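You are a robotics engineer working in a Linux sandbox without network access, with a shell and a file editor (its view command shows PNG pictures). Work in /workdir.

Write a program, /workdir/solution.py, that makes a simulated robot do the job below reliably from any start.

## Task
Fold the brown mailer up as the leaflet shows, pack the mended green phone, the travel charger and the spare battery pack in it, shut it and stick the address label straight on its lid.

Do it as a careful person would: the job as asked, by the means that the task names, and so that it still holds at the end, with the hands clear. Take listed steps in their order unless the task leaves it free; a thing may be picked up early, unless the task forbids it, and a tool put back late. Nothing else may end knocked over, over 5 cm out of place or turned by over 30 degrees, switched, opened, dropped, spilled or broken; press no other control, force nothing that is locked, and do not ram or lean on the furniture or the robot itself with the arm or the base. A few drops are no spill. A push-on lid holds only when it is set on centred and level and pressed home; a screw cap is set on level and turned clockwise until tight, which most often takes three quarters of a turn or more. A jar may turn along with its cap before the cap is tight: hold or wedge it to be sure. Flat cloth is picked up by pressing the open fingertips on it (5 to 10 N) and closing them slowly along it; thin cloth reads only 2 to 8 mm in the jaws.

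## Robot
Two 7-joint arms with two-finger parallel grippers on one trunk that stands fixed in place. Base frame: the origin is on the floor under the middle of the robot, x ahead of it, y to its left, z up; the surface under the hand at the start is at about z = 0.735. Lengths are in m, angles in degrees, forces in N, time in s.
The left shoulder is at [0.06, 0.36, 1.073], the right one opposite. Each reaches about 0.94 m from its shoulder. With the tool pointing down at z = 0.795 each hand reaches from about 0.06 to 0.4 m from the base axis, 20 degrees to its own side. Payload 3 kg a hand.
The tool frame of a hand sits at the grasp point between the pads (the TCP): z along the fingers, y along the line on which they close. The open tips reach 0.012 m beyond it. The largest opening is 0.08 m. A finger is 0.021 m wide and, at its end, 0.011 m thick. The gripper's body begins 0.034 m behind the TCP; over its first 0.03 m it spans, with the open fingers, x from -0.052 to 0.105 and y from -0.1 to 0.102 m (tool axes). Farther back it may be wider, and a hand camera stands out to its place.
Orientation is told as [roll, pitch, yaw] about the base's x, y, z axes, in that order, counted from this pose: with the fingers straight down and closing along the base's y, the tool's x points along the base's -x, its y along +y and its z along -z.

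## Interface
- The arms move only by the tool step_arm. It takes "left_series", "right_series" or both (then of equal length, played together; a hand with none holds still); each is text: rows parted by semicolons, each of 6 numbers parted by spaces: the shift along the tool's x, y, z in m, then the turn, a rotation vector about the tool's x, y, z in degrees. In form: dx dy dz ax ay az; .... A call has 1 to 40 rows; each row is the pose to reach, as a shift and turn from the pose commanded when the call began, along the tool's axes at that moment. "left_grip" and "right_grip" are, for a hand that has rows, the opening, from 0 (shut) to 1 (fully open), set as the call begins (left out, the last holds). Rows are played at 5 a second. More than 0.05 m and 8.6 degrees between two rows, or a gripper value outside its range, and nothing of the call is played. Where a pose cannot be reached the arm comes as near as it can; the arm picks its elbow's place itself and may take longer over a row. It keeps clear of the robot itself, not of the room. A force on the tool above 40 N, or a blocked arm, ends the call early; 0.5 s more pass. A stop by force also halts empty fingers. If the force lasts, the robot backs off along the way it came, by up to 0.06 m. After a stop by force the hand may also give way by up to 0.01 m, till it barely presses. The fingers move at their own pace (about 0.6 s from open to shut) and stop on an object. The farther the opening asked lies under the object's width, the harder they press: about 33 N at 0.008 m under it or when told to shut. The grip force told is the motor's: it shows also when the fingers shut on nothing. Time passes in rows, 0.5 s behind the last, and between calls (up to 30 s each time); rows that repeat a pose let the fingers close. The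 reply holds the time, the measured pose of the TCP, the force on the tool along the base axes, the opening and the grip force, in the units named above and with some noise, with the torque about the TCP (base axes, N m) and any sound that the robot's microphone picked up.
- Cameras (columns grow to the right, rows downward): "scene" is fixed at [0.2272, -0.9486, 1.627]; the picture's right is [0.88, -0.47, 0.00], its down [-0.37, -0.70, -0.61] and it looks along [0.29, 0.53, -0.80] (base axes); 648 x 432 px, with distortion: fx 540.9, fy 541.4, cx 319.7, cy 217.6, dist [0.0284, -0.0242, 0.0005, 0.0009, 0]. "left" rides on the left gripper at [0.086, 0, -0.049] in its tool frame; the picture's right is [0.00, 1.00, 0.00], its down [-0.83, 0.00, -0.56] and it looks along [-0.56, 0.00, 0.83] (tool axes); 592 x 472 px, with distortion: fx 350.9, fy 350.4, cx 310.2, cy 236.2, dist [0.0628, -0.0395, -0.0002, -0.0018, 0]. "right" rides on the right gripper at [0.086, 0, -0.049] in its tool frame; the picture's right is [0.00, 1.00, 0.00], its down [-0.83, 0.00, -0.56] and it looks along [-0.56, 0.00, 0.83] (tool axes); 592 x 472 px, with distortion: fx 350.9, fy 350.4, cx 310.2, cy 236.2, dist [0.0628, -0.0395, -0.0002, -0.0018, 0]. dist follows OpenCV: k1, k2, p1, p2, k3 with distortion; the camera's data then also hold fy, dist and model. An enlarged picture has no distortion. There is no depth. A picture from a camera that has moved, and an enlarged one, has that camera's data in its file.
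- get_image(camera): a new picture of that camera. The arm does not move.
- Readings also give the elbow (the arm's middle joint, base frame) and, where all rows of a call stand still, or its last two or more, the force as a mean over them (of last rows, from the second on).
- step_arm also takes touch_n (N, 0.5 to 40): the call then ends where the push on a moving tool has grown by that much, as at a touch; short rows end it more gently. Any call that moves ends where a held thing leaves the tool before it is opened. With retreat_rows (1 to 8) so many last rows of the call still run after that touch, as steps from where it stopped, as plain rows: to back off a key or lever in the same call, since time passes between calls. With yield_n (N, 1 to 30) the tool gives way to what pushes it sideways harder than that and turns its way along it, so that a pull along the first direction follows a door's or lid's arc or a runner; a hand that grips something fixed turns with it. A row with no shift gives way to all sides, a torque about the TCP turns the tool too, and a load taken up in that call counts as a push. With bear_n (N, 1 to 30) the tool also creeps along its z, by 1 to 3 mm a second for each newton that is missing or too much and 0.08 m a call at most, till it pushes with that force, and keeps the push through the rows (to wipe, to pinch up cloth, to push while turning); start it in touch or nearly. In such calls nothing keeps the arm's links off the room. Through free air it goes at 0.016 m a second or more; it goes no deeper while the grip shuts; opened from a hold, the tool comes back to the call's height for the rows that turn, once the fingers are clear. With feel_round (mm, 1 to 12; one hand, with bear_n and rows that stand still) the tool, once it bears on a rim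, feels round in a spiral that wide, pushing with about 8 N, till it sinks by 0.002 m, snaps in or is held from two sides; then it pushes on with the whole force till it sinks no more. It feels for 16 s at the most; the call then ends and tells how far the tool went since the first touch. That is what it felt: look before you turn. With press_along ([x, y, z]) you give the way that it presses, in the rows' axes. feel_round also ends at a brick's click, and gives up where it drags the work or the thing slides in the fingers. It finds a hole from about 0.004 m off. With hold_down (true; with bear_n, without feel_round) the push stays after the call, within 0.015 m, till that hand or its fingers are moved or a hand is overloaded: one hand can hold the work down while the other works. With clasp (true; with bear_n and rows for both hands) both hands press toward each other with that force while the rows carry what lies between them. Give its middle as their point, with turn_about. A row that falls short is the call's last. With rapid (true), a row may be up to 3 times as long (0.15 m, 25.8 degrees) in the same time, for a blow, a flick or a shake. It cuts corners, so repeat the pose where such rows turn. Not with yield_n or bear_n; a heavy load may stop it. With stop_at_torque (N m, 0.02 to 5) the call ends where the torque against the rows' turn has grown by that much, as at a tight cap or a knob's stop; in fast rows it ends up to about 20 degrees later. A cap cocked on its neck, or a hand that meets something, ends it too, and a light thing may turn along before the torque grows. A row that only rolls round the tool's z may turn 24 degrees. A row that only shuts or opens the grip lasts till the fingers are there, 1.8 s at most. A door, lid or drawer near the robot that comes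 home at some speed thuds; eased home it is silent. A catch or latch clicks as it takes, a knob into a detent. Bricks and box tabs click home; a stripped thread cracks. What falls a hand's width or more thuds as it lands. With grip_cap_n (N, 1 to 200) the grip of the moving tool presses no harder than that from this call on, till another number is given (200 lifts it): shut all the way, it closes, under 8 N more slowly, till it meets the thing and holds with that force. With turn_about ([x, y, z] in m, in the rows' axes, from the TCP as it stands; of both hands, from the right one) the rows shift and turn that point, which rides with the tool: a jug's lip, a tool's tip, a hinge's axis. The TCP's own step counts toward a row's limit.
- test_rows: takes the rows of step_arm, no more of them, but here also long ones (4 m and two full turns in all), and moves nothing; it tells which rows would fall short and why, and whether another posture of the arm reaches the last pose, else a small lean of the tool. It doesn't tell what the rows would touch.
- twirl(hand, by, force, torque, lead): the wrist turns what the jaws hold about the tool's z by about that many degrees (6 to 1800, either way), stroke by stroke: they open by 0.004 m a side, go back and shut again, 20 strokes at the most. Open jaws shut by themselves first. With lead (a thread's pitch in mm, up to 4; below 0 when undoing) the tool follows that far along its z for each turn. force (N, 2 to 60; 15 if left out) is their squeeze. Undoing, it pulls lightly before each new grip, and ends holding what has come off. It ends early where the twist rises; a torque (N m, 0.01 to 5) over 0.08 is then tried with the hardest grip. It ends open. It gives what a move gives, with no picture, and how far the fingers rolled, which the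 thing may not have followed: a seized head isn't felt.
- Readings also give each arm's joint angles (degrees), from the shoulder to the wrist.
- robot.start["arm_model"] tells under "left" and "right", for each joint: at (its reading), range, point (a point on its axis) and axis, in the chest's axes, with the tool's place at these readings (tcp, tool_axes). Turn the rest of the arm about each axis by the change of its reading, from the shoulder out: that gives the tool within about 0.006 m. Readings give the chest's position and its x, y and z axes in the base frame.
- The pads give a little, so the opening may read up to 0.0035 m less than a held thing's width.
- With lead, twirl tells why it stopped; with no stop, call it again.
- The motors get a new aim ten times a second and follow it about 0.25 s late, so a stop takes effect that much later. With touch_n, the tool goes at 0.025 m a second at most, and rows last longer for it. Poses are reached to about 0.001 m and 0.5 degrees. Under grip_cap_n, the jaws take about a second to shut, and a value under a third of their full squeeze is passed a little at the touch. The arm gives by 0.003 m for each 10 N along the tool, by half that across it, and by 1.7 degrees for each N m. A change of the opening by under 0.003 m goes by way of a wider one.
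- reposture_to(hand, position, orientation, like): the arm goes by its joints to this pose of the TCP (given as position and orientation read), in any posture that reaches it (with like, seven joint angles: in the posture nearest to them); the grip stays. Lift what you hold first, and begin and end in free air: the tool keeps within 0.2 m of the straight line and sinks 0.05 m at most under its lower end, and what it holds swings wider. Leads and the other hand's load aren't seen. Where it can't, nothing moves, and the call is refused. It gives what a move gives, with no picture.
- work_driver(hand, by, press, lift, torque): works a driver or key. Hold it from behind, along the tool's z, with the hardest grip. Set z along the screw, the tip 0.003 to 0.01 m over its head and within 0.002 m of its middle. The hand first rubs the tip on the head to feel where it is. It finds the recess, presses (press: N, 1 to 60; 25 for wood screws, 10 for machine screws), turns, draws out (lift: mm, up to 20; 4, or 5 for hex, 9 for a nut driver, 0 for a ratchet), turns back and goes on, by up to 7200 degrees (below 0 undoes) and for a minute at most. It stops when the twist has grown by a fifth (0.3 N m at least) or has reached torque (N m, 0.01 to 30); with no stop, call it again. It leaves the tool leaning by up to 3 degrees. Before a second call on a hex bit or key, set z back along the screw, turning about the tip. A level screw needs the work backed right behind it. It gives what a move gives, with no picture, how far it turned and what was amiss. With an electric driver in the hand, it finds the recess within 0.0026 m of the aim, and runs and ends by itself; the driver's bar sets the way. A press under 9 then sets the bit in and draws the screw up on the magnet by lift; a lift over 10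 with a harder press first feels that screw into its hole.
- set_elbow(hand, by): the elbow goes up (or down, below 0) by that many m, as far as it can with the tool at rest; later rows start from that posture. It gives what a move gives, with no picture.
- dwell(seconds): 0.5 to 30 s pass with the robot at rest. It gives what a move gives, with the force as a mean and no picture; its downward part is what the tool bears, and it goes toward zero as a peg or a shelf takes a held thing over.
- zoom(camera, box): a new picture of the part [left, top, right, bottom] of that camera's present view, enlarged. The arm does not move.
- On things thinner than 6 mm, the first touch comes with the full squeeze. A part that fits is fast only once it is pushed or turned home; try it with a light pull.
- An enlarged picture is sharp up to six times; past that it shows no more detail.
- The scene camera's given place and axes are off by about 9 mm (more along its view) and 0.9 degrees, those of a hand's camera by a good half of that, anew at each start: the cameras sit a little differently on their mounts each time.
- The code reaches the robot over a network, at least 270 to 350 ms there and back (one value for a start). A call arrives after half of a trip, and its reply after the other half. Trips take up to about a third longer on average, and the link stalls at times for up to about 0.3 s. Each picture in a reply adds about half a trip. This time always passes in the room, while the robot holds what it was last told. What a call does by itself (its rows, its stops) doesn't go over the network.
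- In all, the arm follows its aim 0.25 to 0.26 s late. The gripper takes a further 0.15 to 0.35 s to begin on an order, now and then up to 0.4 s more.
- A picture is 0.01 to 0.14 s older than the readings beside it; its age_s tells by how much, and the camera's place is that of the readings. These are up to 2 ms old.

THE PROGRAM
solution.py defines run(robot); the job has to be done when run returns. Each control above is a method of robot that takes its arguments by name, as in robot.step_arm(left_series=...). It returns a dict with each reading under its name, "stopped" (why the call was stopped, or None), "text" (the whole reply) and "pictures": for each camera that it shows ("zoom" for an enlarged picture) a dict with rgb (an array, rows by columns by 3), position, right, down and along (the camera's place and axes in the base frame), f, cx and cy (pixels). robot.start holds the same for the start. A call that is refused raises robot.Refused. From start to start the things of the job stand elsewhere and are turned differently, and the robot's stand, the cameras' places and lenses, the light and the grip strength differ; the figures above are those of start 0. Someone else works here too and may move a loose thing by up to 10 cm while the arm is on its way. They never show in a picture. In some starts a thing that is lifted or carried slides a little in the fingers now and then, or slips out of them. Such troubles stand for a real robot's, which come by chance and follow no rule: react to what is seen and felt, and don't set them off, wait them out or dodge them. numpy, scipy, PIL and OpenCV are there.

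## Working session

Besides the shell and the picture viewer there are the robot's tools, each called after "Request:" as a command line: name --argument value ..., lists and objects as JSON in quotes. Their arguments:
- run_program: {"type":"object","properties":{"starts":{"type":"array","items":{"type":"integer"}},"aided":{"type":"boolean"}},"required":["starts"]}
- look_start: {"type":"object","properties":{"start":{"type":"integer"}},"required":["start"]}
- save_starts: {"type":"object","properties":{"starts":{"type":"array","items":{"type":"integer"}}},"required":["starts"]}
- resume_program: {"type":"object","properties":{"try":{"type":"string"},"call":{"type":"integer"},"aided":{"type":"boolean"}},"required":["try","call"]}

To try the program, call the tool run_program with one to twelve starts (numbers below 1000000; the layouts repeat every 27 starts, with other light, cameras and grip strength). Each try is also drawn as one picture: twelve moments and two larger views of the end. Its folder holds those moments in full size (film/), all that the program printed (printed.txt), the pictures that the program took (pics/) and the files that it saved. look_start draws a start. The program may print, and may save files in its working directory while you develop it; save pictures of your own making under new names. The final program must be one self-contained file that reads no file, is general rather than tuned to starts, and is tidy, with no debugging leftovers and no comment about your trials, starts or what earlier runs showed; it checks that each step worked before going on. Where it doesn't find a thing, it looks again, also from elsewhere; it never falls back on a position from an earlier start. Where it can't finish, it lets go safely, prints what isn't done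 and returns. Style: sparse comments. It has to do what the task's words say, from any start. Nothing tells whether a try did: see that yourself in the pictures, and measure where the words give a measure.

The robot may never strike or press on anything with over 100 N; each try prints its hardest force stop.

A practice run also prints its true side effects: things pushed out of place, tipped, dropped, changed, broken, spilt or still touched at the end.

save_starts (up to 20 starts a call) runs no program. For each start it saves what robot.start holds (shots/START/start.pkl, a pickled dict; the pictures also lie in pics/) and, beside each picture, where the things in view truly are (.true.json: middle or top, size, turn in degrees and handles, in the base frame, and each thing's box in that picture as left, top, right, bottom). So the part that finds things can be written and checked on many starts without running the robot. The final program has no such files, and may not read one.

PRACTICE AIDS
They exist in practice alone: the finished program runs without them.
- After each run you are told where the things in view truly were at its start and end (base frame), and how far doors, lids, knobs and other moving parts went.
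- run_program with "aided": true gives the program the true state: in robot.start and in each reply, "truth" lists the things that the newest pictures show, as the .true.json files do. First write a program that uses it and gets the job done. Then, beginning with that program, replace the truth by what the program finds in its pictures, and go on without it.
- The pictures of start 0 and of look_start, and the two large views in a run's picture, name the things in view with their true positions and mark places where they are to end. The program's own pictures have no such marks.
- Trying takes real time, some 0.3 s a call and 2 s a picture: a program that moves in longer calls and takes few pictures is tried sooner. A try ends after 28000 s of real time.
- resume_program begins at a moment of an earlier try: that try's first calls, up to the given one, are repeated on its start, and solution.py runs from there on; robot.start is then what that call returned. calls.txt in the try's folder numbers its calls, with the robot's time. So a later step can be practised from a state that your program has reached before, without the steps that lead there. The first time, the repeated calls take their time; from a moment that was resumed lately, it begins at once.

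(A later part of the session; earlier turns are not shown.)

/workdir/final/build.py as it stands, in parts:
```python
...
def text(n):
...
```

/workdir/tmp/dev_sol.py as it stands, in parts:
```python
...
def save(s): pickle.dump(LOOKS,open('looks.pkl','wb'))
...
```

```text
truly, at the end (base frame, m): brown mailer middle [0.511, -0.274, 0.738], turned -85.0 degrees; brown mailer inside top [0.515, -0.274, 0.74], turned -85.0 degrees; address label middle [0.514, -0.273, 0.799], turned -84.0 degrees; brown mailer lid middle [0.514, -0.274, 0.797], turned to 93.3 degrees (shut 90.0, open 0.0); brown mailer right wall top middle [0.52, -0.364, 0.8], turned to 88.9 degrees (shut 90.0, open 0.0); brown mailer left wall top middle [0.503, -0.184, 0.8], turned to 89.9 degrees (shut 90.0, open 0.0); brown mailer back wall middle [0.563, -0.269, 0.769], turned to 89.3 degrees (shut 90.0, open 0.0); brown mailer left lid wing middle [0.507, -0.197, 0.776], turned to 103.0 degrees (shut 90.0, open 0.0); brown mailer right lid wing middle [0.522, -0.356, 0.775], turned to 89.0 degrees (shut 90.0, open 0.0); brown mailer tuck flap middle [0.464, -0.278, 0.768], turned to 85.9 degrees (shut 90.0, open 0.0); brown mailer right inner wall middle [0.519, -0.36, 0.77], turned to 90.4 degrees (shut 90.0, open 0.0); brown mailer right back ear middle [0.549, -0.361, 0.768], turned to 89.4 degrees (shut 90.0, open 0.0); brown mailer left inner wall middle [0.503, -0.188, 0.77], turned to 89.4 degrees (shut 90.0, open 0.0); brown mailer left back ear middle [0.532, -0.182, 0.768], turned to 89.4 degrees (shut 90.0, open 0.0); brown mailer front wall middle [0.457, -0.279, 0.769], turned to 83.8 degrees (shut 90.0, open 0.0); brown mailer right outer wall middle [0.52, -0.367, 0.769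], turned to 89.5 degrees (shut 90.0, open 0.0)
truly, parts that move: brown mailer right inner wall turns from 90 (shut) to 0 (open) degrees: -0 at the start, -0.1 to 109.8 on the way, 90.4 at the end; brown mailer right front ear turns from 90 (shut) to 0 (open) degrees: -0 at the start, -26 to 170.8 on the way, 89.4 at the end; brown mailer right wall top turns from 90 (shut) to 0 (open) degrees: -0 at the start, -1.3 to 93.3 on the way, 88.9 at the end; brown mailer right outer wall turns from 90 (shut) to 0 (open) degrees: -0 at the start, -2.5 to 90.4 on the way, 89.5 at the end; brown mailer right back ear turns from 90 (shut) to 0 (open) degrees: 0 at the start, -28.4 to 154.5 on the way, 89.4 at the end; brown mailer front wall turns from 90 (shut) to 0 (open) degrees: 0 at the start, -0.1 to 148.1 on the way, 83.8 at the end; brown mailer left lid wing turns from 90 (shut) to 0 (open) degrees: 0 at the start, 0 to 172 on the way, 103 at the end; brown mailer tuck flap turns from 90 (shut) to 0 (open) degrees: -0 at the start, -0 to 113.5 on the way, 85.9 at the end
The mailer is folded, packed, shut and labelled.

start 63: the program ran to its end; ended at 1589 s after 670 calls; force stops 0; side effects: none; picture: runs/109_start63/film.png
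truly, at the start (base frame, m): brown mailer middle [0.58, -0.36, 0.739], turned -93.0 degrees; mended green phone middle [0.531, -0.611, 0.745], turned 102.0 degrees; brown mailer inside top [0.584, -0.361, 0.74], turned -93.0 degrees; travel charger middle [0.557, -0.705, 0.745], turned -97.0 degrees; spare battery pack middle [0.745, -0.605, 0.743], turned 85.0 degrees; address label middle [0.573, 0.015, 0.81], turned -90.0 degrees; brown mailer right front ear middle [0.493, -0.468, 0.739], turned to -0.0 degrees (shut 90.0, open 0.0); brown mailer front wall middle [0.499, -0.356, 0.739], turned to -0.0 degrees (shut 90.0, open 0.0); brown mailer right outer wall middle [0.573, -0.484, 0.739], turned to 0.6 degrees (shut 90.0, open 0.0); brown mailer right wall top middle [0.571, -0.518, 0.74], turned to -1.1 degrees (shut 90.0, open 0.0); brown mailer right inner wall middle [0.569, -0.551, 0.739], turned to -1.3 degrees (shut 90.0, open 0.0); label feeder middle [0.616, 0.015, 0.772], turned -90.0 degrees; brown mailer left front ear middle [0.506, -0.243, 0.739], turned to -0.0 degrees (shut 90.0, open 0.0); thumb nut middle [0.49, 0.155, 0.744], turned 90.0 degrees; brown mailer right back ear middle [0.654, -0.477, 0.739], turned to -0.0 degrees (shut 90.0, open 0.0); brown mailer left inner wall middle [0.591, -0.17, 0.739], turned to 0.0 degrees (shut 90.0, open 0.0)
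truly, at the end (base frame, m): brown mailer middle [0.511, -0.273, 0.738], turned -85.0 degrees; brown mailer inside top [0.515, -0.272, 0.74], turned -85.0 degrees; address label middle [0.513, -0.273, 0.799], turned -85.0 degrees; brown mailer lid middle [0.514, -0.273, 0.797], turned to 94.1 degrees (shut 90.0, open 0.0); brown mailer right wall top middle [0.52, -0.363, 0.8], turned to 87.7 degrees (shut 90.0, open 0.0); brown mailer left wall top middle [0.503, -0.183, 0.8], turned to 82.1 degrees (shut 90.0, open 0.0); brown mailer back wall middle [0.563, -0.268, 0.769], turned to 88.5 degrees (shut 90.0, open 0.0); brown mailer left lid wing middle [0.508, -0.196, 0.775], turned to 102.9 degrees (shut 90.0, open 0.0); brown mailer right lid wing middle [0.523, -0.354, 0.775], turned to 89.1 degrees (shut 90.0, open 0.0); brown mailer tuck flap middle [0.464, -0.277, 0.768], turned to 85.0 degrees (shut 90.0, open 0.0); brown mailer right back ear middle [0.549, -0.36, 0.768], turned to 89.4 degrees (shut 90.0, open 0.0); brown mailer right inner wall middle [0.519, -0.359, 0.77], turned to 91.6 degrees (shut 90.0, open 0.0); brown mailer left inner wall middle [0.503, -0.187, 0.771], turned to 97.1 degrees (shut 90.0, open 0.0); brown mailer left back ear middle [0.532, -0.18, 0.768], turned to 89.4 degrees (shut 90.0, open 0.0); brown mailer front wall middle [0.457, -0.278, 0.769], turned to 84.3 degrees (shut 90.0, open 0.0); brown mailer right outer wall middle [0.52, -0.366, 0.769], turned to 89.5 degrees (shut 90.0, open 0.0)
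truly, parts that move: brown mailer right front ear turns from 90 (shut) to 0 (open) degrees: -0 at the start, -27.4 to 171.1 on the way, 89.5 at the end; brown mailer front wall turns from 90 (shut) to 0 (open) degrees: -0 at the start, -0 to 148.6 on the way, 84.3 at the end; brown mailer right outer wall turns from 90 (shut) to 0 (open) degrees: 0.6 at the start, -4.7 to 90.3 on the way, 89.5 at the end; brown mailer right wall top turns from 90 (shut) to 0 (open) degrees: -1.1 at the start, -1.2 to 95.4 on the way, 87.7 at the end; brown mailer right inner wall turns from 90 (shut) to 0 (open) degrees: -1.3 at the start, -1.3 to 109.5 on the way, 91.6 at the end; brown mailer left front ear turns from 90 (shut) to 0 (open) degrees: -0 at the start, -9.8 to 155 on the way, 89.4 at the end; brown mailer right back ear turns from 90 (shut) to 0 (open) degrees: -0 at the start, -28.3 to 154.2 on the way, 89.4 at the end; brown mailer left inner wall turns from 90 (shut) to 0 (open) degrees: 0 at the start, -0.4 to 125.4 on the way, 97.1 at the end
The mailer is folded, packed, shut and labelled.

start 65: the program ran to its end; ended at 1318 s after 556 calls; force stops 1, the hardest at 42 N; side effects: none; picture: runs/109_start65/film.png
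truly, at the start (base frame, m): brown mailer middle [0.661, -0.39, 0.738], turned 86.0 degrees; mended green phone middle [0.539, -0.695, 0.743], turned 30.0 degrees; brown mailer inside top [0.657, -0.389, 0.74], turned 86.0 degrees; travel charger middle [0.416, -0.724, 0.745], turned -125.0 degrees; spare battery pack middle [0.649, -0.767, 0.743], turned 9.0 degrees; address label middle [0.516, 0.013, 0.81], turned -87.0 degrees; label feeder middle [0.559, 0.015, 0.772], turned -87.0 degrees; pressure plate middle [0.655, 0.17, 0.749], turned -90.0 degrees; brown mailer right inner wall middle [0.674, -0.199, 0.738], turned to -0.0 degrees (shut 90.0, open 0.0); brown mailer tuck flap middle [0.422, -0.373, 0.738], turned to -0.0 degrees (shut 90.0, open 0.0); brown mailer left lid wing middle [0.491, -0.482, 0.738], turned to 0.0 degrees (shut 90.0, open 0.0); thumb nut middle [0.515, 0.155, 0.744], turned 90.0 degrees; brown mailer lid middle [0.499, -0.378, 0.738], turned to -0.0 degrees (shut 90.0, open 0.0); brown mailer right wall top middle [0.672, -0.232, 0.738], turned to -0.0 degrees (shut 90.0, open 0.0); brown mailer left back ear middle [0.573, -0.496, 0.738], turned to 0.0 degrees (shut 90.0, open 0.0); yellow rubber pad middle [0.655, 0.26, 0.747], turned -90.0 degrees
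truly, at the end (base frame, m): brown mailer middle [0.488, -0.338, 0.738], turned -106.0 degrees; mended green phone middle [0.482, -0.348, 0.768], turned 173.0 degrees; brown mailer inside top [0.492, -0.34, 0.74], turned -106.0 degrees; travel charger middle [0.487, -0.314, 0.751], turned -101.0 degrees; spare battery pack middle [0.471, -0.362, 0.748], turned -107.0 degrees; address label middle [0.516, 0.013, 0.81], turned -87.0 degrees; brown mailer tuck flap middle [0.527, -0.349, 0.926], turned to 8.6 degrees (shut 90.0, open 0.0); brown mailer lid middle [0.535, -0.351, 0.849], turned to 1.3 degrees (shut 90.0, open 0.0); brown mailer left lid wing middle [0.54, -0.257, 0.849], turned to 63.5 degrees (shut 90.0, open 0.0); brown mailer right lid wing middle [0.494, -0.443, 0.849], turned to 40.3 degrees (shut 90.0, open 0.0); brown mailer left wall top middle [0.513, -0.252, 0.8], turned to 89.1 degrees (shut 90.0, open 0.0); brown mailer right wall top middle [0.464, -0.425, 0.8], turned to 89.1 degrees (shut 90.0, open 0.0); brown mailer front wall middle [0.436, -0.324, 0.769], turned to 84.9 degrees (shut 90.0, open 0.0); brown mailer back wall middle [0.537, -0.352, 0.769], turned to 91.3 degrees (shut 90.0, open 0.0); brown mailer left inner wall middle [0.512, -0.255, 0.77], turned to 90.2 degrees (shut 90.0, open 0.0); thumb nut middle [0.44, 0.225, 0.744], turned 90.0 degrees
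truly, parts that move: brown mailer right inner wall turns from 90 (shut) to 0 (open) degrees: -0 at the start, -0.3 to 110.5 on the way, 90.2 at the end; brown mailer tuck flap turns from 90 (shut) to 0 (open) degrees: -0 at the start, -0 to 54.7 on the way, 8.6 at the end; brown mailer left lid wing turns from 90 (shut) to 0 (open) degrees: 0 at the start, 0 to 106.3 on the way, 63.5 at the end; brown mailer lid turns from 90 (shut) to 0 (open) degrees: -0 at the start, -73.3 to 12.2 on the way, 1.3 at the end; brown mailer right wall top turns from 90 (shut) to 0 (open) degrees: -0 at the start, -1.2 to 91.8 on the way, 89.1 at the end; brown mailer left back ear turns from 90 (shut) to 0 (open) degrees: 0 at the start, -32.5 to 149.4 on the way, 89.5 at the end; brown mailer back wall turns from 90 (shut) to 0 (open) degrees: -0 at the start, -0.1 to 150.2 on the way, 91.3 at the end; brown mailer right lid wing turns from 90 (shut) to 0 (open) degrees: 0 at the start, -22 to 72.4 on the way, 40.3 at the end
While shutting the lid: stopped in row 14 (right hand): the force on the tool passed its limit at 42 N (the readings are from after the stop); the commanded pose is now the measured one.
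Stopped: the lid does not go home.
Not done: shutting the lid, sticking the label on.

start 67: the program ran to its end; ended at 1638 s after 705 calls; force stops 0; side effects: none; picture: runs/109_start67/film.png
truly, at the start (base frame, m): brown mailer middle [0.616, -0.436, 0.739], turned -90.0 degrees; mended green phone middle [0.527, -0.579, 0.747], turned -12.0 degrees; brown mailer inside top [0.62, -0.436, 0.74], turned -90.0 degrees; travel charger middle [0.693, -0.676, 0.745], turned -65.0 degrees; spare battery pack middle [0.606, -0.667, 0.746], turned 0.0 degrees; address label middle [0.623, 0.015, 0.81], turned -90.0 degrees; label feeder middle [0.666, 0.015, 0.772], turned -90.0 degrees; brown mailer right front ear middle [0.535, -0.548, 0.739], turned to -1.4 degrees (shut 90.0, open 0.0); thumb nut middle [0.54, 0.155, 0.744], turned 90.0 degrees; brown mailer left inner wall middle [0.617, -0.245, 0.739], turned to 0.0 degrees (shut 90.0, open 0.0); thumb nut middle [0.615, 0.155, 0.744], turned 90.0 degrees; brown mailer front wall middle [0.535, -0.436, 0.739], turned to -0.0 degrees (shut 90.0, open 0.0); brown mailer left wall top middle [0.617, -0.278, 0.739], turned to 0.0 degrees (shut 90.0, open 0.0); brown mailer right outer wall middle [0.616, -0.56, 0.739], turned to -0.9 degrees (shut 90.0, open 0.0); brown mailer right wall top middle [0.616, -0.594, 0.738], turned to -0.4 degrees (shut 90.0, open 0.0); brown mailer right inner wall middle [0.615, -0.627, 0.737], turned to -0.3 degrees (shut 90.0, open 0.0)
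truly, at the end (base frame, m): brown mailer middle [0.542, -0.275, 0.738], turned -86.0 degrees; brown mailer inside top [0.545, -0.275, 0.74], turned -86.0 degrees; address label middle [0.545, -0.274, 0.799], turned -86.0 degrees; brown mailer lid middle [0.544, -0.275, 0.797], turned to 93.9 degrees (shut 90.0, open 0.0); brown mailer right wall top middle [0.548, -0.365, 0.8], turned to 88.5 degrees (shut 90.0, open 0.0); brown mailer left wall top middle [0.535, -0.185, 0.8], turned to 79.9 degrees (shut 90.0, open 0.0); brown mailer back wall middle [0.594, -0.271, 0.769], turned to 88.8 degrees (shut 90.0, open 0.0); brown mailer left lid wing middle [0.54, -0.198, 0.775], turned to 102.9 degrees (shut 90.0, open 0.0); brown mailer right lid wing middle [0.551, -0.357, 0.775], turned to 89.1 degrees (shut 90.0, open 0.0); brown mailer tuck flap middle [0.494, -0.278, 0.768], turned to 85.3 degrees (shut 90.0, open 0.0); brown mailer left inner wall middle [0.535, -0.189, 0.771], turned to 99.3 degrees (shut 90.0, open 0.0); brown mailer right inner wall middle [0.548, -0.361, 0.77], turned to 90.9 degrees (shut 90.0, open 0.0); brown mailer right back ear middle [0.577, -0.363, 0.768], turned to 89.4 degrees (shut 90.0, open 0.0); brown mailer left back ear middle [0.565, -0.183, 0.768], turned to 89.4 degrees (shut 90.0, open 0.0); brown mailer front wall middle [0.487, -0.279, 0.769], turned to 83.9 degrees (shut 90.0, open 0.0); brown mailer right outer wall middle [0.548, -0.368, 0.769], turned to 89.5 degrees (shut 90.0, open 0.0)
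truly, parts that move: brown mailer right front ear turns from 90 (shut) to 0 (open) degrees: -1.4 at the start, -27.8 to 167 on the way, 89.4 at the end; brown mailer left inner wall turns from 90 (shut) to 0 (open) degrees: 0 at the start, -1.3 to 134.2 on the way, 99.3 at the end; brown mailer front wall turns from 90 (shut) to 0 (open) degrees: -0 at the start, -0 to 149 on the way, 83.9 at the end; brown mailer left wall top turns from 90 (shut) to 0 (open) degrees: 0 at the start, -1 to 81.4 on the way, 79.9 at the end; brown mailer right outer wall turns from 90 (shut) to 0 (open) degrees: -0.9 at the start, -2.8 to 90.4 on the way, 89.5 at the end; brown mailer right wall top turns from 90 (shut) to 0 (open) degrees: -0.4 at the start, -3.9 to 96 on the way, 88.5 at the end; brown mailer right inner wall turns from 90 (shut) to 0 (open) degrees: -0.3 at the start, -4.3 to 110.6 on the way, 90.9 at the end; brown mailer left front ear turns from 90 (shut) to 0 (open) degrees: -0 at the start, -10.1 to 156.6 on the way, 89.4 at the end
While packing the charger: it has moved.
The mailer is folded, packed, shut and labelled.

start 70: the program ran to its end; ended at 1610 s after 707 calls; force stops 0; side effects: none; picture: runs/109_start70/film.png
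truly, at the start (base frame, m): brown mailer middle [0.55, -0.443, 0.738], turned -97.0 degrees; mended green phone middle [0.591, -0.783, 0.743], turned 87.0 degrees; brown mailer inside top [0.554, -0.443, 0.74], turned -97.0 degrees; travel charger middle [0.478, -0.784, 0.745], turned -68.0 degrees; spare battery pack middle [0.61, -0.705, 0.743], turned -65.0 degrees; address label middle [0.585, -0.028, 0.81], turned -93.0 degrees; label feeder middle [0.628, -0.03, 0.772], turned -93.0 degrees; thumb nut middle [0.49, 0.105, 0.744], turned 90.0 degrees; thumb nut middle [0.565, 0.105, 0.744], turned 90.0 degrees; thumb nut middle [0.49, 0.175, 0.744], turned 90.0 degrees; thumb nut middle [0.565, 0.175, 0.744], turned 90.0 degrees; brown mailer front wall middle [0.469, -0.432, 0.738], turned to 0.0 degrees (shut 90.0, open 0.0); brown mailer left inner wall middle [0.574, -0.253, 0.738], turned to -0.0 degrees (shut 90.0, open 0.0); brown mailer left front ear middle [0.485, -0.321, 0.738], turned to -0.0 degrees (shut 90.0, open 0.0); brown mailer left wall top middle [0.57, -0.286, 0.738], turned to -0.0 degrees (shut 90.0, open 0.0); pressure plate middle [0.705, 0.12, 0.749], turned -90.0 degrees
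truly, at the end (base frame, m): brown mailer middle [0.514, -0.276, 0.738], turned -84.0 degrees; brown mailer inside top [0.518, -0.275, 0.74], turned -84.0 degrees; address label middle [0.518, -0.277, 0.799], turned -83.0 degrees; brown mailer lid middle [0.52, -0.275, 0.797], turned to 97.1 degrees (shut 90.0, open 0.0); brown mailer right wall top middle [0.524, -0.366, 0.8], turned to 89.9 degrees (shut 90.0, open 0.0); brown mailer left wall top middle [0.504, -0.186, 0.8], turned to 90.2 degrees (shut 90.0, open 0.0); brown mailer back wall middle [0.567, -0.27, 0.769], turned to 85.5 degrees (shut 90.0, open 0.0); brown mailer right lid wing middle [0.53, -0.357, 0.775], turned to 89.0 degrees (shut 90.0, open 0.0); brown mailer left lid wing middle [0.512, -0.198, 0.775], turned to 103.0 degrees (shut 90.0, open 0.0); brown mailer right back ear middle [0.555, -0.362, 0.769], turned to 89.4 degrees (shut 90.0, open 0.0); brown mailer right inner wall middle [0.524, -0.362, 0.77], turned to 89.4 degrees (shut 90.0, open 0.0); brown mailer tuck flap middle [0.468, -0.281, 0.768], turned to 81.6 degrees (shut 90.0, open 0.0); brown mailer left back ear middle [0.535, -0.183, 0.769], turned to 89.4 degrees (shut 90.0, open 0.0); brown mailer front wall middle [0.46, -0.282, 0.769], turned to 84.1 degrees (shut 90.0, open 0.0); brown mailer right outer wall middle [0.524, -0.369, 0.769], turned to 89.5 degrees (shut 90.0, open 0.0); brown mailer left inner wall middle [0.504, -0.19, 0.77], turned to 89.2 degrees (shut 90.0, open 0.0)
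truly, parts that move: brown mailer front wall turns from 90 (shut) to 0 (open) degrees: 0 at the start, 0 to 147.9 on the way, 84.1 at the end; brown mailer left inner wall turns from 90 (shut) to 0 (open) degrees: -0 at the start, -3.6 to 110.5 on the way, 89.2 at the end; brown mailer left front ear turns from 90 (shut) to 0 (open) degrees: -0 at the start, -8.7 to 156.1 on the way, 89.4 at the end; brown mailer left wall top turns from 90 (shut) to 0 (open) degrees: -0 at the start, -3.3 to 91.4 on the way, 90.2 at the end; brown mailer right front ear turns from 90 (shut) to 0 (open) degrees: -0 at the start, -25 to 170.9 on the way, 89.4 at the end; brown mailer left outer wall turns from 90 (shut) to 0 (open) degrees: -0 at the start, -0.3 to 91.6 on the way, 89.5 at the end; brown mailer right outer wall turns from 90 (shut) to 0 (open) degrees: -0 at the start, -2.2 to 90.4 on the way, 89.5 at the end; brown mailer back wall turns from 90 (shut) to 0 (open) degrees: -0 at the start, -0.1 to 149.3 on the way, 85.5 at the end
While locking the left wall: the wall is not between the fingers.
While packing the phone: it has moved.
The mailer is folded, packed, shut and labelled.

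start 71: the program ran to its end; ended at 1583 s after 663 calls; force stops 0; side effects: none; picture: runs/109_start71/film.png
truly, at the start (base frame, m): brown mailer middle [0.544, -0.471, 0.739], turned 126.0 degrees; mended green phone middle [0.463, -0.715, 0.743], turned -80.0 degrees; brown mailer inside top [0.541, -0.473, 0.74], turned 126.0 degrees; travel charger middle [0.572, -0.687, 0.745], turned -82.0 degrees; spare battery pack middle [0.726, -0.541, 0.747], turned 23.0 degrees; address label middle [0.523, -0.035, 0.81], turned -90.0 degrees; label feeder middle [0.566, -0.035, 0.772], turned -90.0 degrees; brown mailer lid middle [0.412, -0.565, 0.739], turned to 0.0 degrees (shut 90.0, open 0.0); brown mailer back wall middle [0.477, -0.519, 0.739], turned to 0.0 degrees (shut 90.0, open 0.0); brown mailer right lid wing middle [0.351, -0.481, 0.739], turned to -0.0 degrees (shut 90.0, open 0.0); brown mailer tuck flap middle [0.349, -0.61, 0.739], turned to -0.0 degrees (shut 90.0, open 0.0); brown mailer right back ear middle [0.413, -0.426, 0.739], turned to 0.0 degrees (shut 90.0, open 0.0); brown mailer left lid wing middle [0.472, -0.65, 0.739], turned to 0.1 degrees (shut 90.0, open 0.0); brown mailer left back ear middle [0.544, -0.609, 0.739], turned to -0.0 degrees (shut 90.0, open 0.0); thumb nut middle [0.515, 0.105, 0.744], turned 90.0 degrees; pressure plate middle [0.655, 0.12, 0.749], turned -90.0 degrees
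truly, at the end (base frame, m): brown mailer middle [0.519, -0.273, 0.738], turned -86.0 degrees; brown mailer inside top [0.523, -0.273, 0.74], turned -86.0 degrees; address label middle [0.523, -0.276, 0.799], turned -86.0 degrees; brown mailer lid middle [0.523, -0.273, 0.797], turned to 94.7 degrees (shut 90.0, open 0.0); brown mailer left wall top middle [0.513, -0.183, 0.8], turned to 89.1 degrees (shut 90.0, open 0.0); brown mailer right wall top middle [0.525, -0.363, 0.8], turned to 88.5 degrees (shut 90.0, open 0.0); brown mailer back wall middle [0.571, -0.27, 0.769], turned to 88.0 degrees (shut 90.0, open 0.0); brown mailer left lid wing middle [0.519, -0.196, 0.775], turned to 103.0 degrees (shut 90.0, open 0.0); brown mailer right lid wing middle [0.529, -0.355, 0.775], turned to 89.0 degrees (shut 90.0, open 0.0); brown mailer left back ear middle [0.543, -0.181, 0.768], turned to 89.4 degrees (shut 90.0, open 0.0); brown mailer tuck flap middle [0.472, -0.276, 0.768], turned to 84.4 degrees (shut 90.0, open 0.0); brown mailer left inner wall middle [0.513, -0.187, 0.77], turned to 90.2 degrees (shut 90.0, open 0.0); brown mailer right back ear middle [0.555, -0.361, 0.768], turned to 89.4 degrees (shut 90.0, open 0.0); brown mailer right inner wall middle [0.525, -0.359, 0.77], turned to 90.9 degrees (shut 90.0, open 0.0); brown mailer front wall middle [0.464, -0.277, 0.769], turned to 83.8 degrees (shut 90.0, open 0.0); brown mailer left outer wall middle [0.513, -0.18, 0.769], turned to 89.5 degrees (shut 90.0, open 0.0)
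truly, parts that move: brown mailer lid turns from 90 (shut) to 0 (open) degrees: 0 at the start, -74.2 to 94.7 on the way, 94.7 at the end; brown mailer back wall turns from 90 (shut) to 0 (open) degrees: 0 at the start, -0.1 to 151.9 on the way, 88 at the end; brown mailer right lid wing turns from 90 (shut) to 0 (open) degrees: -0 at the start, -21.3 to 166.3 on the way, 89 at the end; brown mailer tuck flap turns from 90 (shut) to 0 (open) degrees: -0 at the start, -0 to 111.5 on the way, 84.4 at the end; brown mailer right back ear turns from 90 (shut) to 0 (open) degrees: 0 at the start, -39.7 to 158.6 on the way, 89.4 at the end; brown mailer left lid wing turns from 90 (shut) to 0 (open) degrees: 0.1 at the start, -0.2 to 172 on the way, 103 at the end; brown mailer left back ear turns from 90 (shut) to 0 (open) degrees: -0 at the start, -39.7 to 150 on the way, 89.4 at the end; brown mailer right outer wall turns from 90 (shut) to 0 (open) degrees: 0 at the start, -0.6 to 90.4 on the way, 89.5 at the end
The mailer is folded, packed, shut and labelled.

start 73: the program ran to its end; ended at 1619 s after 703 calls; force stops 0; side effects: none; picture: runs/109_start73/film.png
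truly, at the start (base frame, m): brown mailer middle [0.616, -0.397, 0.739], turned 175.0 degrees; mended green phone middle [0.484, -0.778, 0.743], turned 152.0 degrees; brown mailer inside top [0.616, -0.401, 0.74], turned 175.0 degrees; travel charger middle [0.627, -0.685, 0.745], turned -84.0 degrees; spare battery pack middle [0.576, -0.643, 0.748], turned 84.0 degrees; address label middle [0.569, -0.029, 0.81], turned -92.0 degrees; label feeder middle [0.612, -0.031, 0.772], turned -92.0 degrees; thumb nut middle [0.565, 0.105, 0.744], turned 90.0 degrees; thumb nut middle [0.49, 0.105, 0.744], turned 90.0 degrees; thumb nut middle [0.565, 0.175, 0.744], turned 90.0 degrees; thumb nut middle [0.49, 0.175, 0.744], turned 90.0 degrees; pressure plate middle [0.705, 0.12, 0.749], turned -90.0 degrees; brown mailer right lid wing middle [0.499, -0.55, 0.739], turned to 0.0 degrees (shut 90.0, open 0.0); yellow rubber pad middle [0.705, 0.21, 0.747], turned -90.0 degrees; brown mailer right back ear middle [0.498, -0.468, 0.739], turned to -0.0 degrees (shut 90.0, open 0.0); brown mailer right front ear middle [0.511, -0.307, 0.739], turned to -0.0 degrees (shut 90.0, open 0.0)
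truly, at the end (base frame, m): brown mailer middle [0.511, -0.274, 0.738], turned -84.0 degrees; brown mailer inside top [0.515, -0.274, 0.74], turned -84.0 degrees; address label middle [0.515, -0.276, 0.799], turned -84.0 degrees; brown mailer lid middle [0.514, -0.274, 0.797], turned to 93.9 degrees (shut 90.0, open 0.0); brown mailer left wall top middle [0.502, -0.184, 0.8], turned to 88.9 degrees (shut 90.0, open 0.0); brown mailer right wall top middle [0.521, -0.364, 0.8], turned to 86.3 degrees (shut 90.0, open 0.0); brown mailer back wall middle [0.563, -0.269, 0.769], turned to 88.7 degrees (shut 90.0, open 0.0); brown mailer left lid wing middle [0.507, -0.197, 0.775], turned to 102.9 degrees (shut 90.0, open 0.0); brown mailer right lid wing middle [0.524, -0.356, 0.775], turned to 89.0 degrees (shut 90.0, open 0.0); brown mailer left back ear middle [0.531, -0.181, 0.768], turned to 89.4 degrees (shut 90.0, open 0.0); brown mailer tuck flap middle [0.464, -0.279, 0.768], turned to 85.2 degrees (shut 90.0, open 0.0); brown mailer left inner wall middle [0.502, -0.188, 0.77], turned to 90.4 degrees (shut 90.0, open 0.0); brown mailer right inner wall middle [0.521, -0.36, 0.77], turned to 93.0 degrees (shut 90.0, open 0.0); brown mailer right back ear middle [0.55, -0.361, 0.768], turned to 89.4 degrees (shut 90.0, open 0.0); brown mailer front wall middle [0.458, -0.28, 0.769], turned to 85.4 degrees (shut 90.0, open 0.0); brown mailer left outer wall middle [0.501, -0.181, 0.769], turned to 89.5 degrees (shut 90.0, open 0.0)
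truly, parts that move: brown mailer right lid wing turns from 90 (shut) to 0 (open) degrees: 0 at the start, -14.6 to 163.1 on the way, 89 at the end; brown mailer right back ear turns from 90 (shut) to 0 (open) degrees: -0 at the start, -36.5 to 160 on the way, 89.4 at the end; brown mailer right front ear turns from 90 (shut) to 0 (open) degrees: -0 at the start, -27.4 to 169.8 on the way, 89.4 at the end; brown mailer right inner wall turns from 90 (shut) to 0 (open) degrees: -0 at the start, -0 to 109.5 on the way, 93 at the end; brown mailer right wall top turns from 90 (shut) to 0 (open) degrees: -0 at the start, -1.2 to 92.2 on the way, 86.3 at the end; brown mailer right outer wall turns from 90 (shut) to 0 (open) degrees: -0 at the start, -2 to 90.6 on the way, 89.5 at the end; brown mailer back wall turns from 90 (shut) to 0 (open) degrees: -0 at the start, -0.1 to 151 on the way, 88.7 at the end; brown mailer lid turns from 90 (shut) to 0 (open) degrees: -0.3 at the start, -73.2 to 93.9 on the way, 93.9 at the end
While setting the charger aside: a finger met something.
While locking the right wall: the wall is not between the fingers.
While packing the phone: it has moved.
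The mailer is folded, packed, shut and labelled.
```

```bash
cd /workdir; for s in 76 65; do echo == $s; ls runs/109_start$s/pics | grep png | tail -22 | tr '\n' ' '; echo; tail -n 135 runs/109_start$s/calls.txt | awk '{printf "%s:%s:%s ", $1,$2,substr($4,1,4)}'; echo; done; cat runs/109_start76/pics/$(ls runs/109_start76/pics | grep json | tail -1)
```

```text
== 76
416_right.png 427_right.png 444_right.png 485_right.png 496_right.png 507_right.png 511_right.png 516_right.png 530_right.png 533_right.png 536_right.png 542_right.png 552_right.png 555_right.png 558_right.png 563_right.png 578_right.png 581_right.png 591_right.png 603_right.png 634_right.png 653_right.png 
459:1100.4:dwel 460:1100.8:get_ 461:1103.5:step 462:1105.9:step 463:1107.4:step 464:1116.3:step 465:1117.3:step 466:1118.6:step 467:1121.2:step 468:1123.2:step 469:1125.2:step 470:1126.6:step 471:1128.0:step 472:1130.0:repo 473:1131.4:dwel 474:1131.7:get_ 475:1135.1:repo 476:1136.5:dwel 477:1136.8:get_ 478:1140.2:repo 479:1141.5:dwel 480:1141.9:get_ 481:1147.2:step 482:1151.2:repo 483:1153.4:step 484:1154.7:dwel 485:1155.1:get_ 486:1157.6:step 487:1160.0:step 488:1161.5:step 489:1163.8:step 490:1165.8:step 491:1167.7:step 492:1169.0:step 493:1172.1:repo 494:1173.4:dwel 495:1173.7:get_ 496:1176.2:repo 497:1177.5:dwel 498:1177.9:get_ 499:1181.6:repo 500:1183.0:dwel 501:1183.3:get_ 502:1187.4:step 503:1192.3:repo 504:1194.7:step 505:1196.0:dwel 506:1196.3:get_ 507:1198.8:step 508:1201.3:step 509:1202.7:step 510:1211.5:step 511:1214.6:step 512:1215.9:step 513:1218.4:step 514:1220.5:step 515:1223.6:step 516:1225.2:step 517:1226.6:step 518:1229.8:repo 519:1231.1:dwel 520:1231.5:get_ 521:1234.7:repo 522:1236.0:dwel 523:1236.3:get_ 524:1238.5:repo 525:1240.1:step 526:1243.2:step 527:1245.8:step 528:1247.2:step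 529:1248.9:step 530:1250.5:step 531:1252.3:repo 532:1253.6:dwel 533:1254.0:get_ 534:1255.9:step 535:1260.7:repo 536:1262.5:repo 537:1263.7:step 538:1264.7:step 539:1268.5:step 540:1270.7:step 541:1274.1:step 542:1280.6:step 543:1281.9:dwel 544:1282.2:get_ 545:1286.8:repo 546:1288.1:step 547:1289.1:step 548:1293.0:step 549:1295.7:step 550:1299.9:step 551:1302.4:step 552:1304.2:step 553:1306.0:step 554:1310.5:repo 555:1312.3:step 556:1316.4:step 557:1318.5:step 558:1322.8:step 559:1325.2:step 560:1326.9:step 561:1328.5:step 562:1333.8:repo 563:1335.4:step 564:1339.5:step 565:1341.7:step 566:1343.2:step 567:1345.8:step 568:1347.1:step 569:1348.5:step 570:1350.5:step 571:1355.0:repo 572:1356.2:repo 573:1357.5:dwel 574:1357.8:get_ 575:1368.8:repo 576:1370.0:step 577:1371.0:step 578:1375.2:step 579:1376.6:step 580:1379.3:step 581:1380.6:step 582:1383.5:step 583:1386.9:step 584:1390.3:step 585:1393.3:step 586:1395.0:step 587:1396.5:step 588:1397.9:step 589:1399.7:step 590:1404.4:repo 591:1408.2:repo 592:1409.6:dwel 593:1409.8:get_ 
== 65
368_right.png 385_right.png 395_right.png 412_right.png 460_right.png 472_right.png 483_right.png 486_right.png 492_right.png 505_right.png 508_right.png 511_right.png 517_right.png 530_right.png 533_right.png 536_right.png 541_right.png 556_right.png 559_right.png 569_right.png 582_right.png 616_right.png 
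422:1013.7:step 423:1015.8:step 424:1019.1:step 425:1020.1:step 426:1023.5:repo 427:1024.8:dwel 428:1025.1:get_ 429:1028.8:repo 430:1030.1:dwel 431:1030.5:get_ 432:1035.5:step 433:1038.4:repo 434:1040.6:step 435:1042.1:dwel 436:1042.5:get_ 437:1045.1:step 438:1047.6:step 439:1049.0:step 440:1056.7:step 441:1058.1:step 442:1060.7:step 443:1062.8:step 444:1064.8:step 445:1066.3:step 446:1067.9:step 447:1071.1:repo 448:1072.5:dwel 449:1072.8:get_ 450:1075.6:repo 451:1077.0:dwel 452:1077.3:get_ 453:1080.2:repo 454:1081.5:dwel 455:1081.8:get_ 456:1086.0:step 457:1089.2:repo 458:1091.4:step 459:1092.8:dwel 460:1093.1:get_ 461:1095.6:step 462:1098.0:step 463:1099.5:step 464:1107.1:step 465:1108.4:step 466:1110.9:step 467:1113.0:step 468:1116.2:step 469:1117.6:step 470:1119.0:step 471:1120.9:repo 472:1122.2:dwel 473:1122.6:get_ 474:1125.0:repo 475:1126.4:dwel 476:1126.8:get_ 477:1130.1:repo 478:1131.4:dwel 479:1131.8:get_ 480:1136.7:step 481:1141.1:repo 482:1143.4:step 483:1144.7:dwel 484:1145.0:get_ 485:1147.7:step 486:1150.1:step 487:1151.5:step 488:1160.6:step 489:1162.7:step 490:1163.9:step 491:1166.4:step 492:1168.5:step 493:1171.5:step 494:1172.9:step 495:1174.3:step 496:1177.6:repo 497:1178.9:dwel 498:1179.3:get_ 499:1181.8:repo 500:1183.1:dwel 501:1183.4:get_ 502:1185.6:repo 503:1187.3:step 504:1190.4:step 505:1193.0:step 506:1194.5:step 507:1196.1:step 508:1197.7:step 509:1199.5:repo 510:1200.9:dwel 511:1201.2:get_ 512:1203.2:step 513:1208.0:repo 514:1209.8:repo 515:1211.2:step 516:1212.3:step 517:1216.1:step 518:1218.7:step 519:1220.8:step 520:1223.7:step 521:1230.2:step 522:1231.5:dwel 523:1231.9:get_ 524:1239.9:repo 525:1241.1:step 526:1242.1:step 527:1246.0:step 528:1248.2:step 529:1252.5:step 530:1253.9:step 531:1256.3:step 532:1258.2:step 533:1259.8:step 534:1263.8:repo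 535:1265.5:step 536:1269.7:step 537:1271.9:step 538:1276.2:step 539:1278.7:step 540:1280.6:step 541:1282.2:step 542:1287.5:repo 543:1289.2:step 544:1292.7:step 545:1294.5:step 546:1296.3:step 547:1297.8:step 548:1299.8:step 549:1301.9:step 550:1303.3:step 551:1308.1:repo 552:1310.5:step 553:1314.9:repo 554:1316.1:repo 555:1317.4:dwel 556:1317.8:get_ 
{"position": [0.4029, -0.3395, 1.1017], "right": [-0.0029, 1.0, 0.001], "down": [0.8969, 0.0022, 0.4421], "along": [0.4421, 0.0022, -0.8969], "f": 350.9, "cx": 310.2, "cy": 236.2, "fy": 350.4, "dist": [0.0628, -0.0395, -0.0002, -0.0018, 0], "model": "radial", "age_s": 0.043}
```

View /workdir/runs/109_start76/film.png

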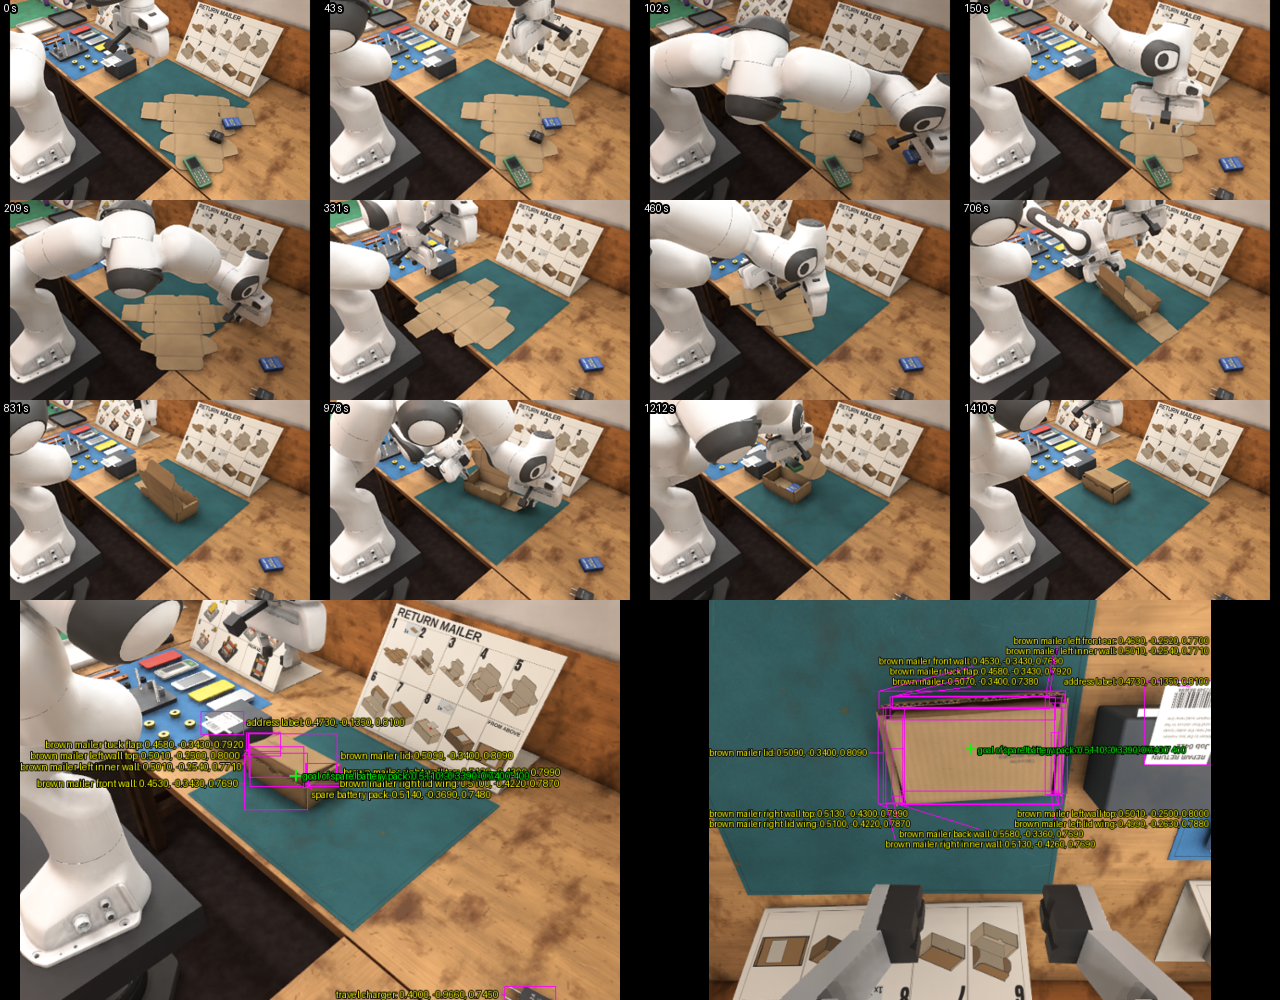

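View /workdir/runs/109_start65/film.png

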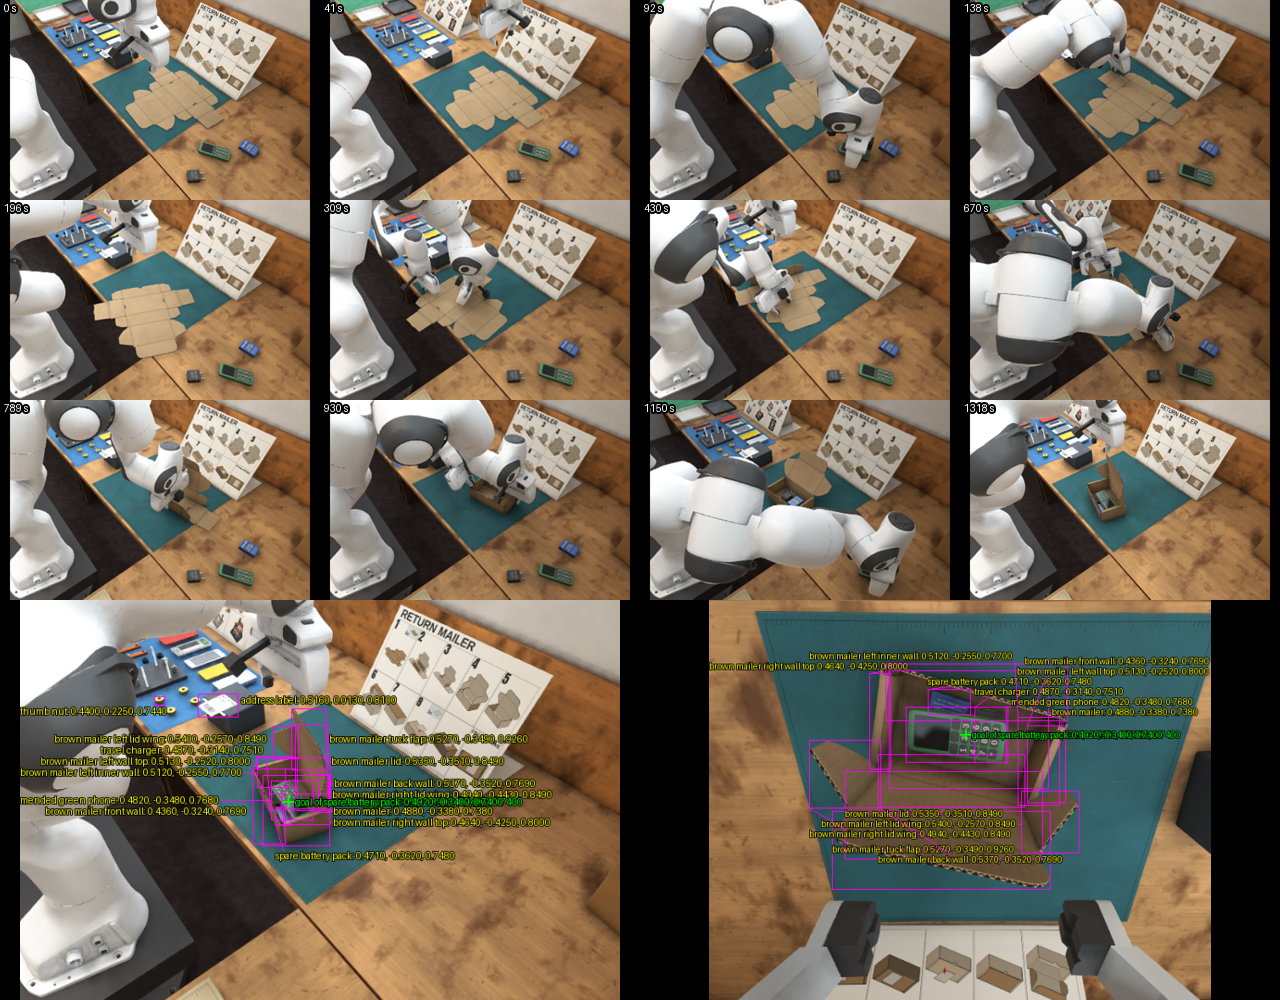

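```bash
cd /workdir; python3 - <<'E'
from PIL import Image,ImageDraw
def sheet(run,ns,out):
    W=Image.new('RGB',(592*3,472*((len(ns)+2)//3)))
    for i,n in enumerate(ns):
        im=Image.open(f'runs/{run}/pics/{n:03d}_right.png').convert('RGB');ImageDraw.Draw(im).text((5,5),str(n),fill='yellow');W.paste(im,(592*(i%3),472*(i//3)))
    W.save(out)
sheet('109_start76',[533,542,552,555,581,603],'tmp/a76.png')
sheet('109_start65',[556,559,569,582],'tmp/a65.png')
E
sed -n 534,580p solution.py; sed -n 720,816p solution.py
```

```text
class Shot:
    """A picture without distortion, with the balls that stand for the arms in front of it."""

    def __init__(self, camera, pic, balls):
        self.camera = camera
        self.C = np.array(pic['position']) * 1000
        self.R = np.array([pic['right'], pic['down'], pic['along']])
        self.K = np.array([[pic['f'], 0, pic['cx']], [0, pic.get('fy') or pic['f'], pic['cy']], [0, 0, 1]])
        rgb = np.float32(pic['rgb']) / 255
        self.size = rgb.shape[1::-1]
        if pic.get('dist') is not None:
            dist = np.array(pic['dist'], float)
            maps = cv2.initUndistortRectifyMap(self.K, dist, None, self.K, self.size, cv2.CV_32FC1)
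            rgb = cv2.remap(rgb, *maps, cv2.INTER_LINEAR, borderMode=cv2.BORDER_REPLICATE)
        self.rgb = cv2.GaussianBlur(rgb, (0, 0), 0.7)
        self.balls = balls[np.linalg.norm(balls[:, :3] - self.C, axis=1) > balls[:, 3] + 45]

    def pose(self, state):
        """The camera's place and axes, with the state's correction of its mounting."""
        fix = np.array([state.get((self.camera, i), 0.0) for i in range(6)])
        return self.C + fix[3:] @ self.R, Rot.from_rotvec(fix[:3], degrees=True).as_matrix() @ self.R

    def project(self, P, state):
        C, R = self.pose(state)
        q = (P - C) @ (self.K @ R).T
        return q[..., :2] / np.maximum(q[..., 2:], 1)

    def inside(self, uv, margin=6):
        return ((uv > margin) & (uv < np.array(self.size) - margin)).all(-1)

    def sees(self, P, state):
        C = self.pose(state)[0]
        ray = P - C
        far = np.linalg.norm(ray, axis=-1, keepdims=True)
        to = self.balls[:, :3] - C
        t = np.clip(ray / far @ to.T, 0, far)
        passes = (to ** 2).sum(1) - 2 * t * (ray / far @ to.T) + t * t > (self.balls[:, 3] + 4) ** 2
        return self.inside(self.project(P, state)) & passes.all(-1)

    def sample(self, uv):
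        return cv2.remap(self.rgb, np.float32(uv), None, cv2.INTER_LINEAR, borderMode=cv2.BORDER_REPLICATE)

    def top_view(self, G, state):
        """The colours at a grid of points, and which of these are in sight."""
        seen = cv2.resize(np.uint8(self.sees(G[::3, ::3], state)), G.shape[1::-1], interpolation=cv2.INTER_NEAREST)
        return self.sample(self.project(G, state)), seen > 0

def apart(a, b):
    return np.hypot(a['x'] - b['x'], a['y'] - b['y']) + 1.6 * abs(turn_of(a['yaw'] - b['yaw']))


def fit_mailer(shots, box, unknown):
    """The mailer's state, or None; unknown gives the range of each hinge that may have moved."""
    walls = {k: (62, 97) for k in ('FW', 'BW') if box.get(k, 0) > 50}
    skip = family(*unknown)
    fits = []
    give = {k: 4 for k in PANELS}
    if box.get('LIW', 0) > 80 and 'LIW' not in unknown:
        walls = {}
        box = box | dict(FW=84.5, BW=88 if box['L'] > 45 else 84.5)
        give.update(FW=0.15, BW=0.15)
    free = walls | unknown
    for reach, turn in ((0, 0), (1, 0), (48, 20), (152, 60)):
        state = search(shots, box, reach, turn, 8, skip) if turn else dict(box)
        if reach:
            state = refine(shots, state, POSE | {k: 4 for k in walls}, (10, 6, 4, 2), skip)
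        for _ in range(2):
            before = dict(state)
            for k in PANELS:
                if k in free:
                    state[k] = scan(shots, state, k, *free[k])
            state = refine(shots, state, POSE | {k: give[k] for k in PANELS if k in state}, (5, 3, 2, 1, 1))
            if apart(state, before) < 2.5:
                break
        share, count = support(shots, state)
        if share > 0.7 and count > 35:
            fits.append((merit(shots, state), state))
        if share > (0.86 if turn else 0.93) and count > 35:
            break
    return max(fits, key=lambda f: f[0])[1] if fits else None


def coloured(kind, rgb, state):
    """Where a picture has the colour of that thing; the card's colour serves as white balance."""
    r, g, b = np.moveaxis(rgb * np.float32(vec(0.76, 0.63, 0.47) / state['card']), -1, 0)
    total = r + g + b + 0.03
    warm = (r - b) / total
    green = (g - (r + b) / 2) / total
    if kind == 'mat':
        return (warm < -0.1) & ((g - b) / total > -0.06) & ((g - b) / total < 0.05)
    if kind == 'phone':
        return (g > r * 1.06) & ((g - b) / total > 0.055)
    if kind == 'battery':
        return (warm < -0.05) & ((b - g) / total > 0.055)
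    if kind == 'label':
        return (b > 0.6) & (warm < 0.09)
    return (warm > -0.085) & (warm < 0.07) & (np.abs(green) < 0.035) & (total < 1.75)


def disc(d):
    return cv2.getStructuringElement(cv2.MORPH_ELLIPSE, (d, d))


def outlines(mask, close, thin):
    mask = cv2.morphologyEx(np.uint8(mask), cv2.MORPH_CLOSE, disc(close))
    cv2.drawContours(mask, cv2.findContours(mask, cv2.RETR_EXTERNAL, cv2.CHAIN_APPROX_SIMPLE)[0], -1, 1, -1)
    return cv2.findContours(cv2.morphologyEx(mask, cv2.MORPH_OPEN, disc(thin)), cv2.RETR_EXTERNAL,
                            cv2.CHAIN_APPROX_NONE)[0]


def thing_mask(shot, state, kind, G):
    rgb, seen = shot.top_view(G, state)
    others = np.uint8(~seen)
    if kind == 'charger':
        for other in ('phone', 'battery'):
            for c in outlines(coloured(other, rgb, state), 7, 9):
                cv2.fillConvexPoly(others, cv2.convexHull(c), 1)
    return coloured(kind, rgb, state) & (others == 0)


def spot(shot, state, kind, centre, half):
    """Where a thing with its top at the centre's height may lie: a list of (misfit, x, y, heading of short side)."""
    G = grid(centre, half, 1)
    mask = thing_mask(shot, state, kind, G)
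    found = []
    *size, high = SIZES[kind]
    C = shot.pose(state)[0]
    for c in outlines(mask, 9 if kind == 'battery' else 5, 15):
        if not 0.6 < cv2.contourArea(c) / np.prod(size) < 2:
            continue
        pts = c[:, 0, ::-1] + G[0, 0, :2]
        turns = np.arange(0, 90, 0.5)
        first = turns[np.argmin([np.ptp(np.percentile(pts @ Rz(a)[:2, :2], [4, 96], axis=0), axis=0).prod()
                                 for a in turns])]
        fits = []
        for yaw in (first, first - 90):
            M = Rz(yaw)[:2, :2]
            lo, hi = np.percentile(pts @ M, [4, 96], axis=0) + [[-0.5], [0.5]]
            eye = C[:2] @ M
            flank = (np.clip(eye, lo, hi) - eye) * high / (C[2] - centre[2])
            extra = hi - lo - size
            seen_flank = np.clip(extra, 0, np.abs(flank))
            fits.append((np.abs(extra - seen_flank).sum() + np.prod(hi - lo) / cv2.contourArea(c) * 30 - 30,
                         *M @ ((lo + hi) / 2 + np.sign(flank) * seen_flank / 2), yaw))
```

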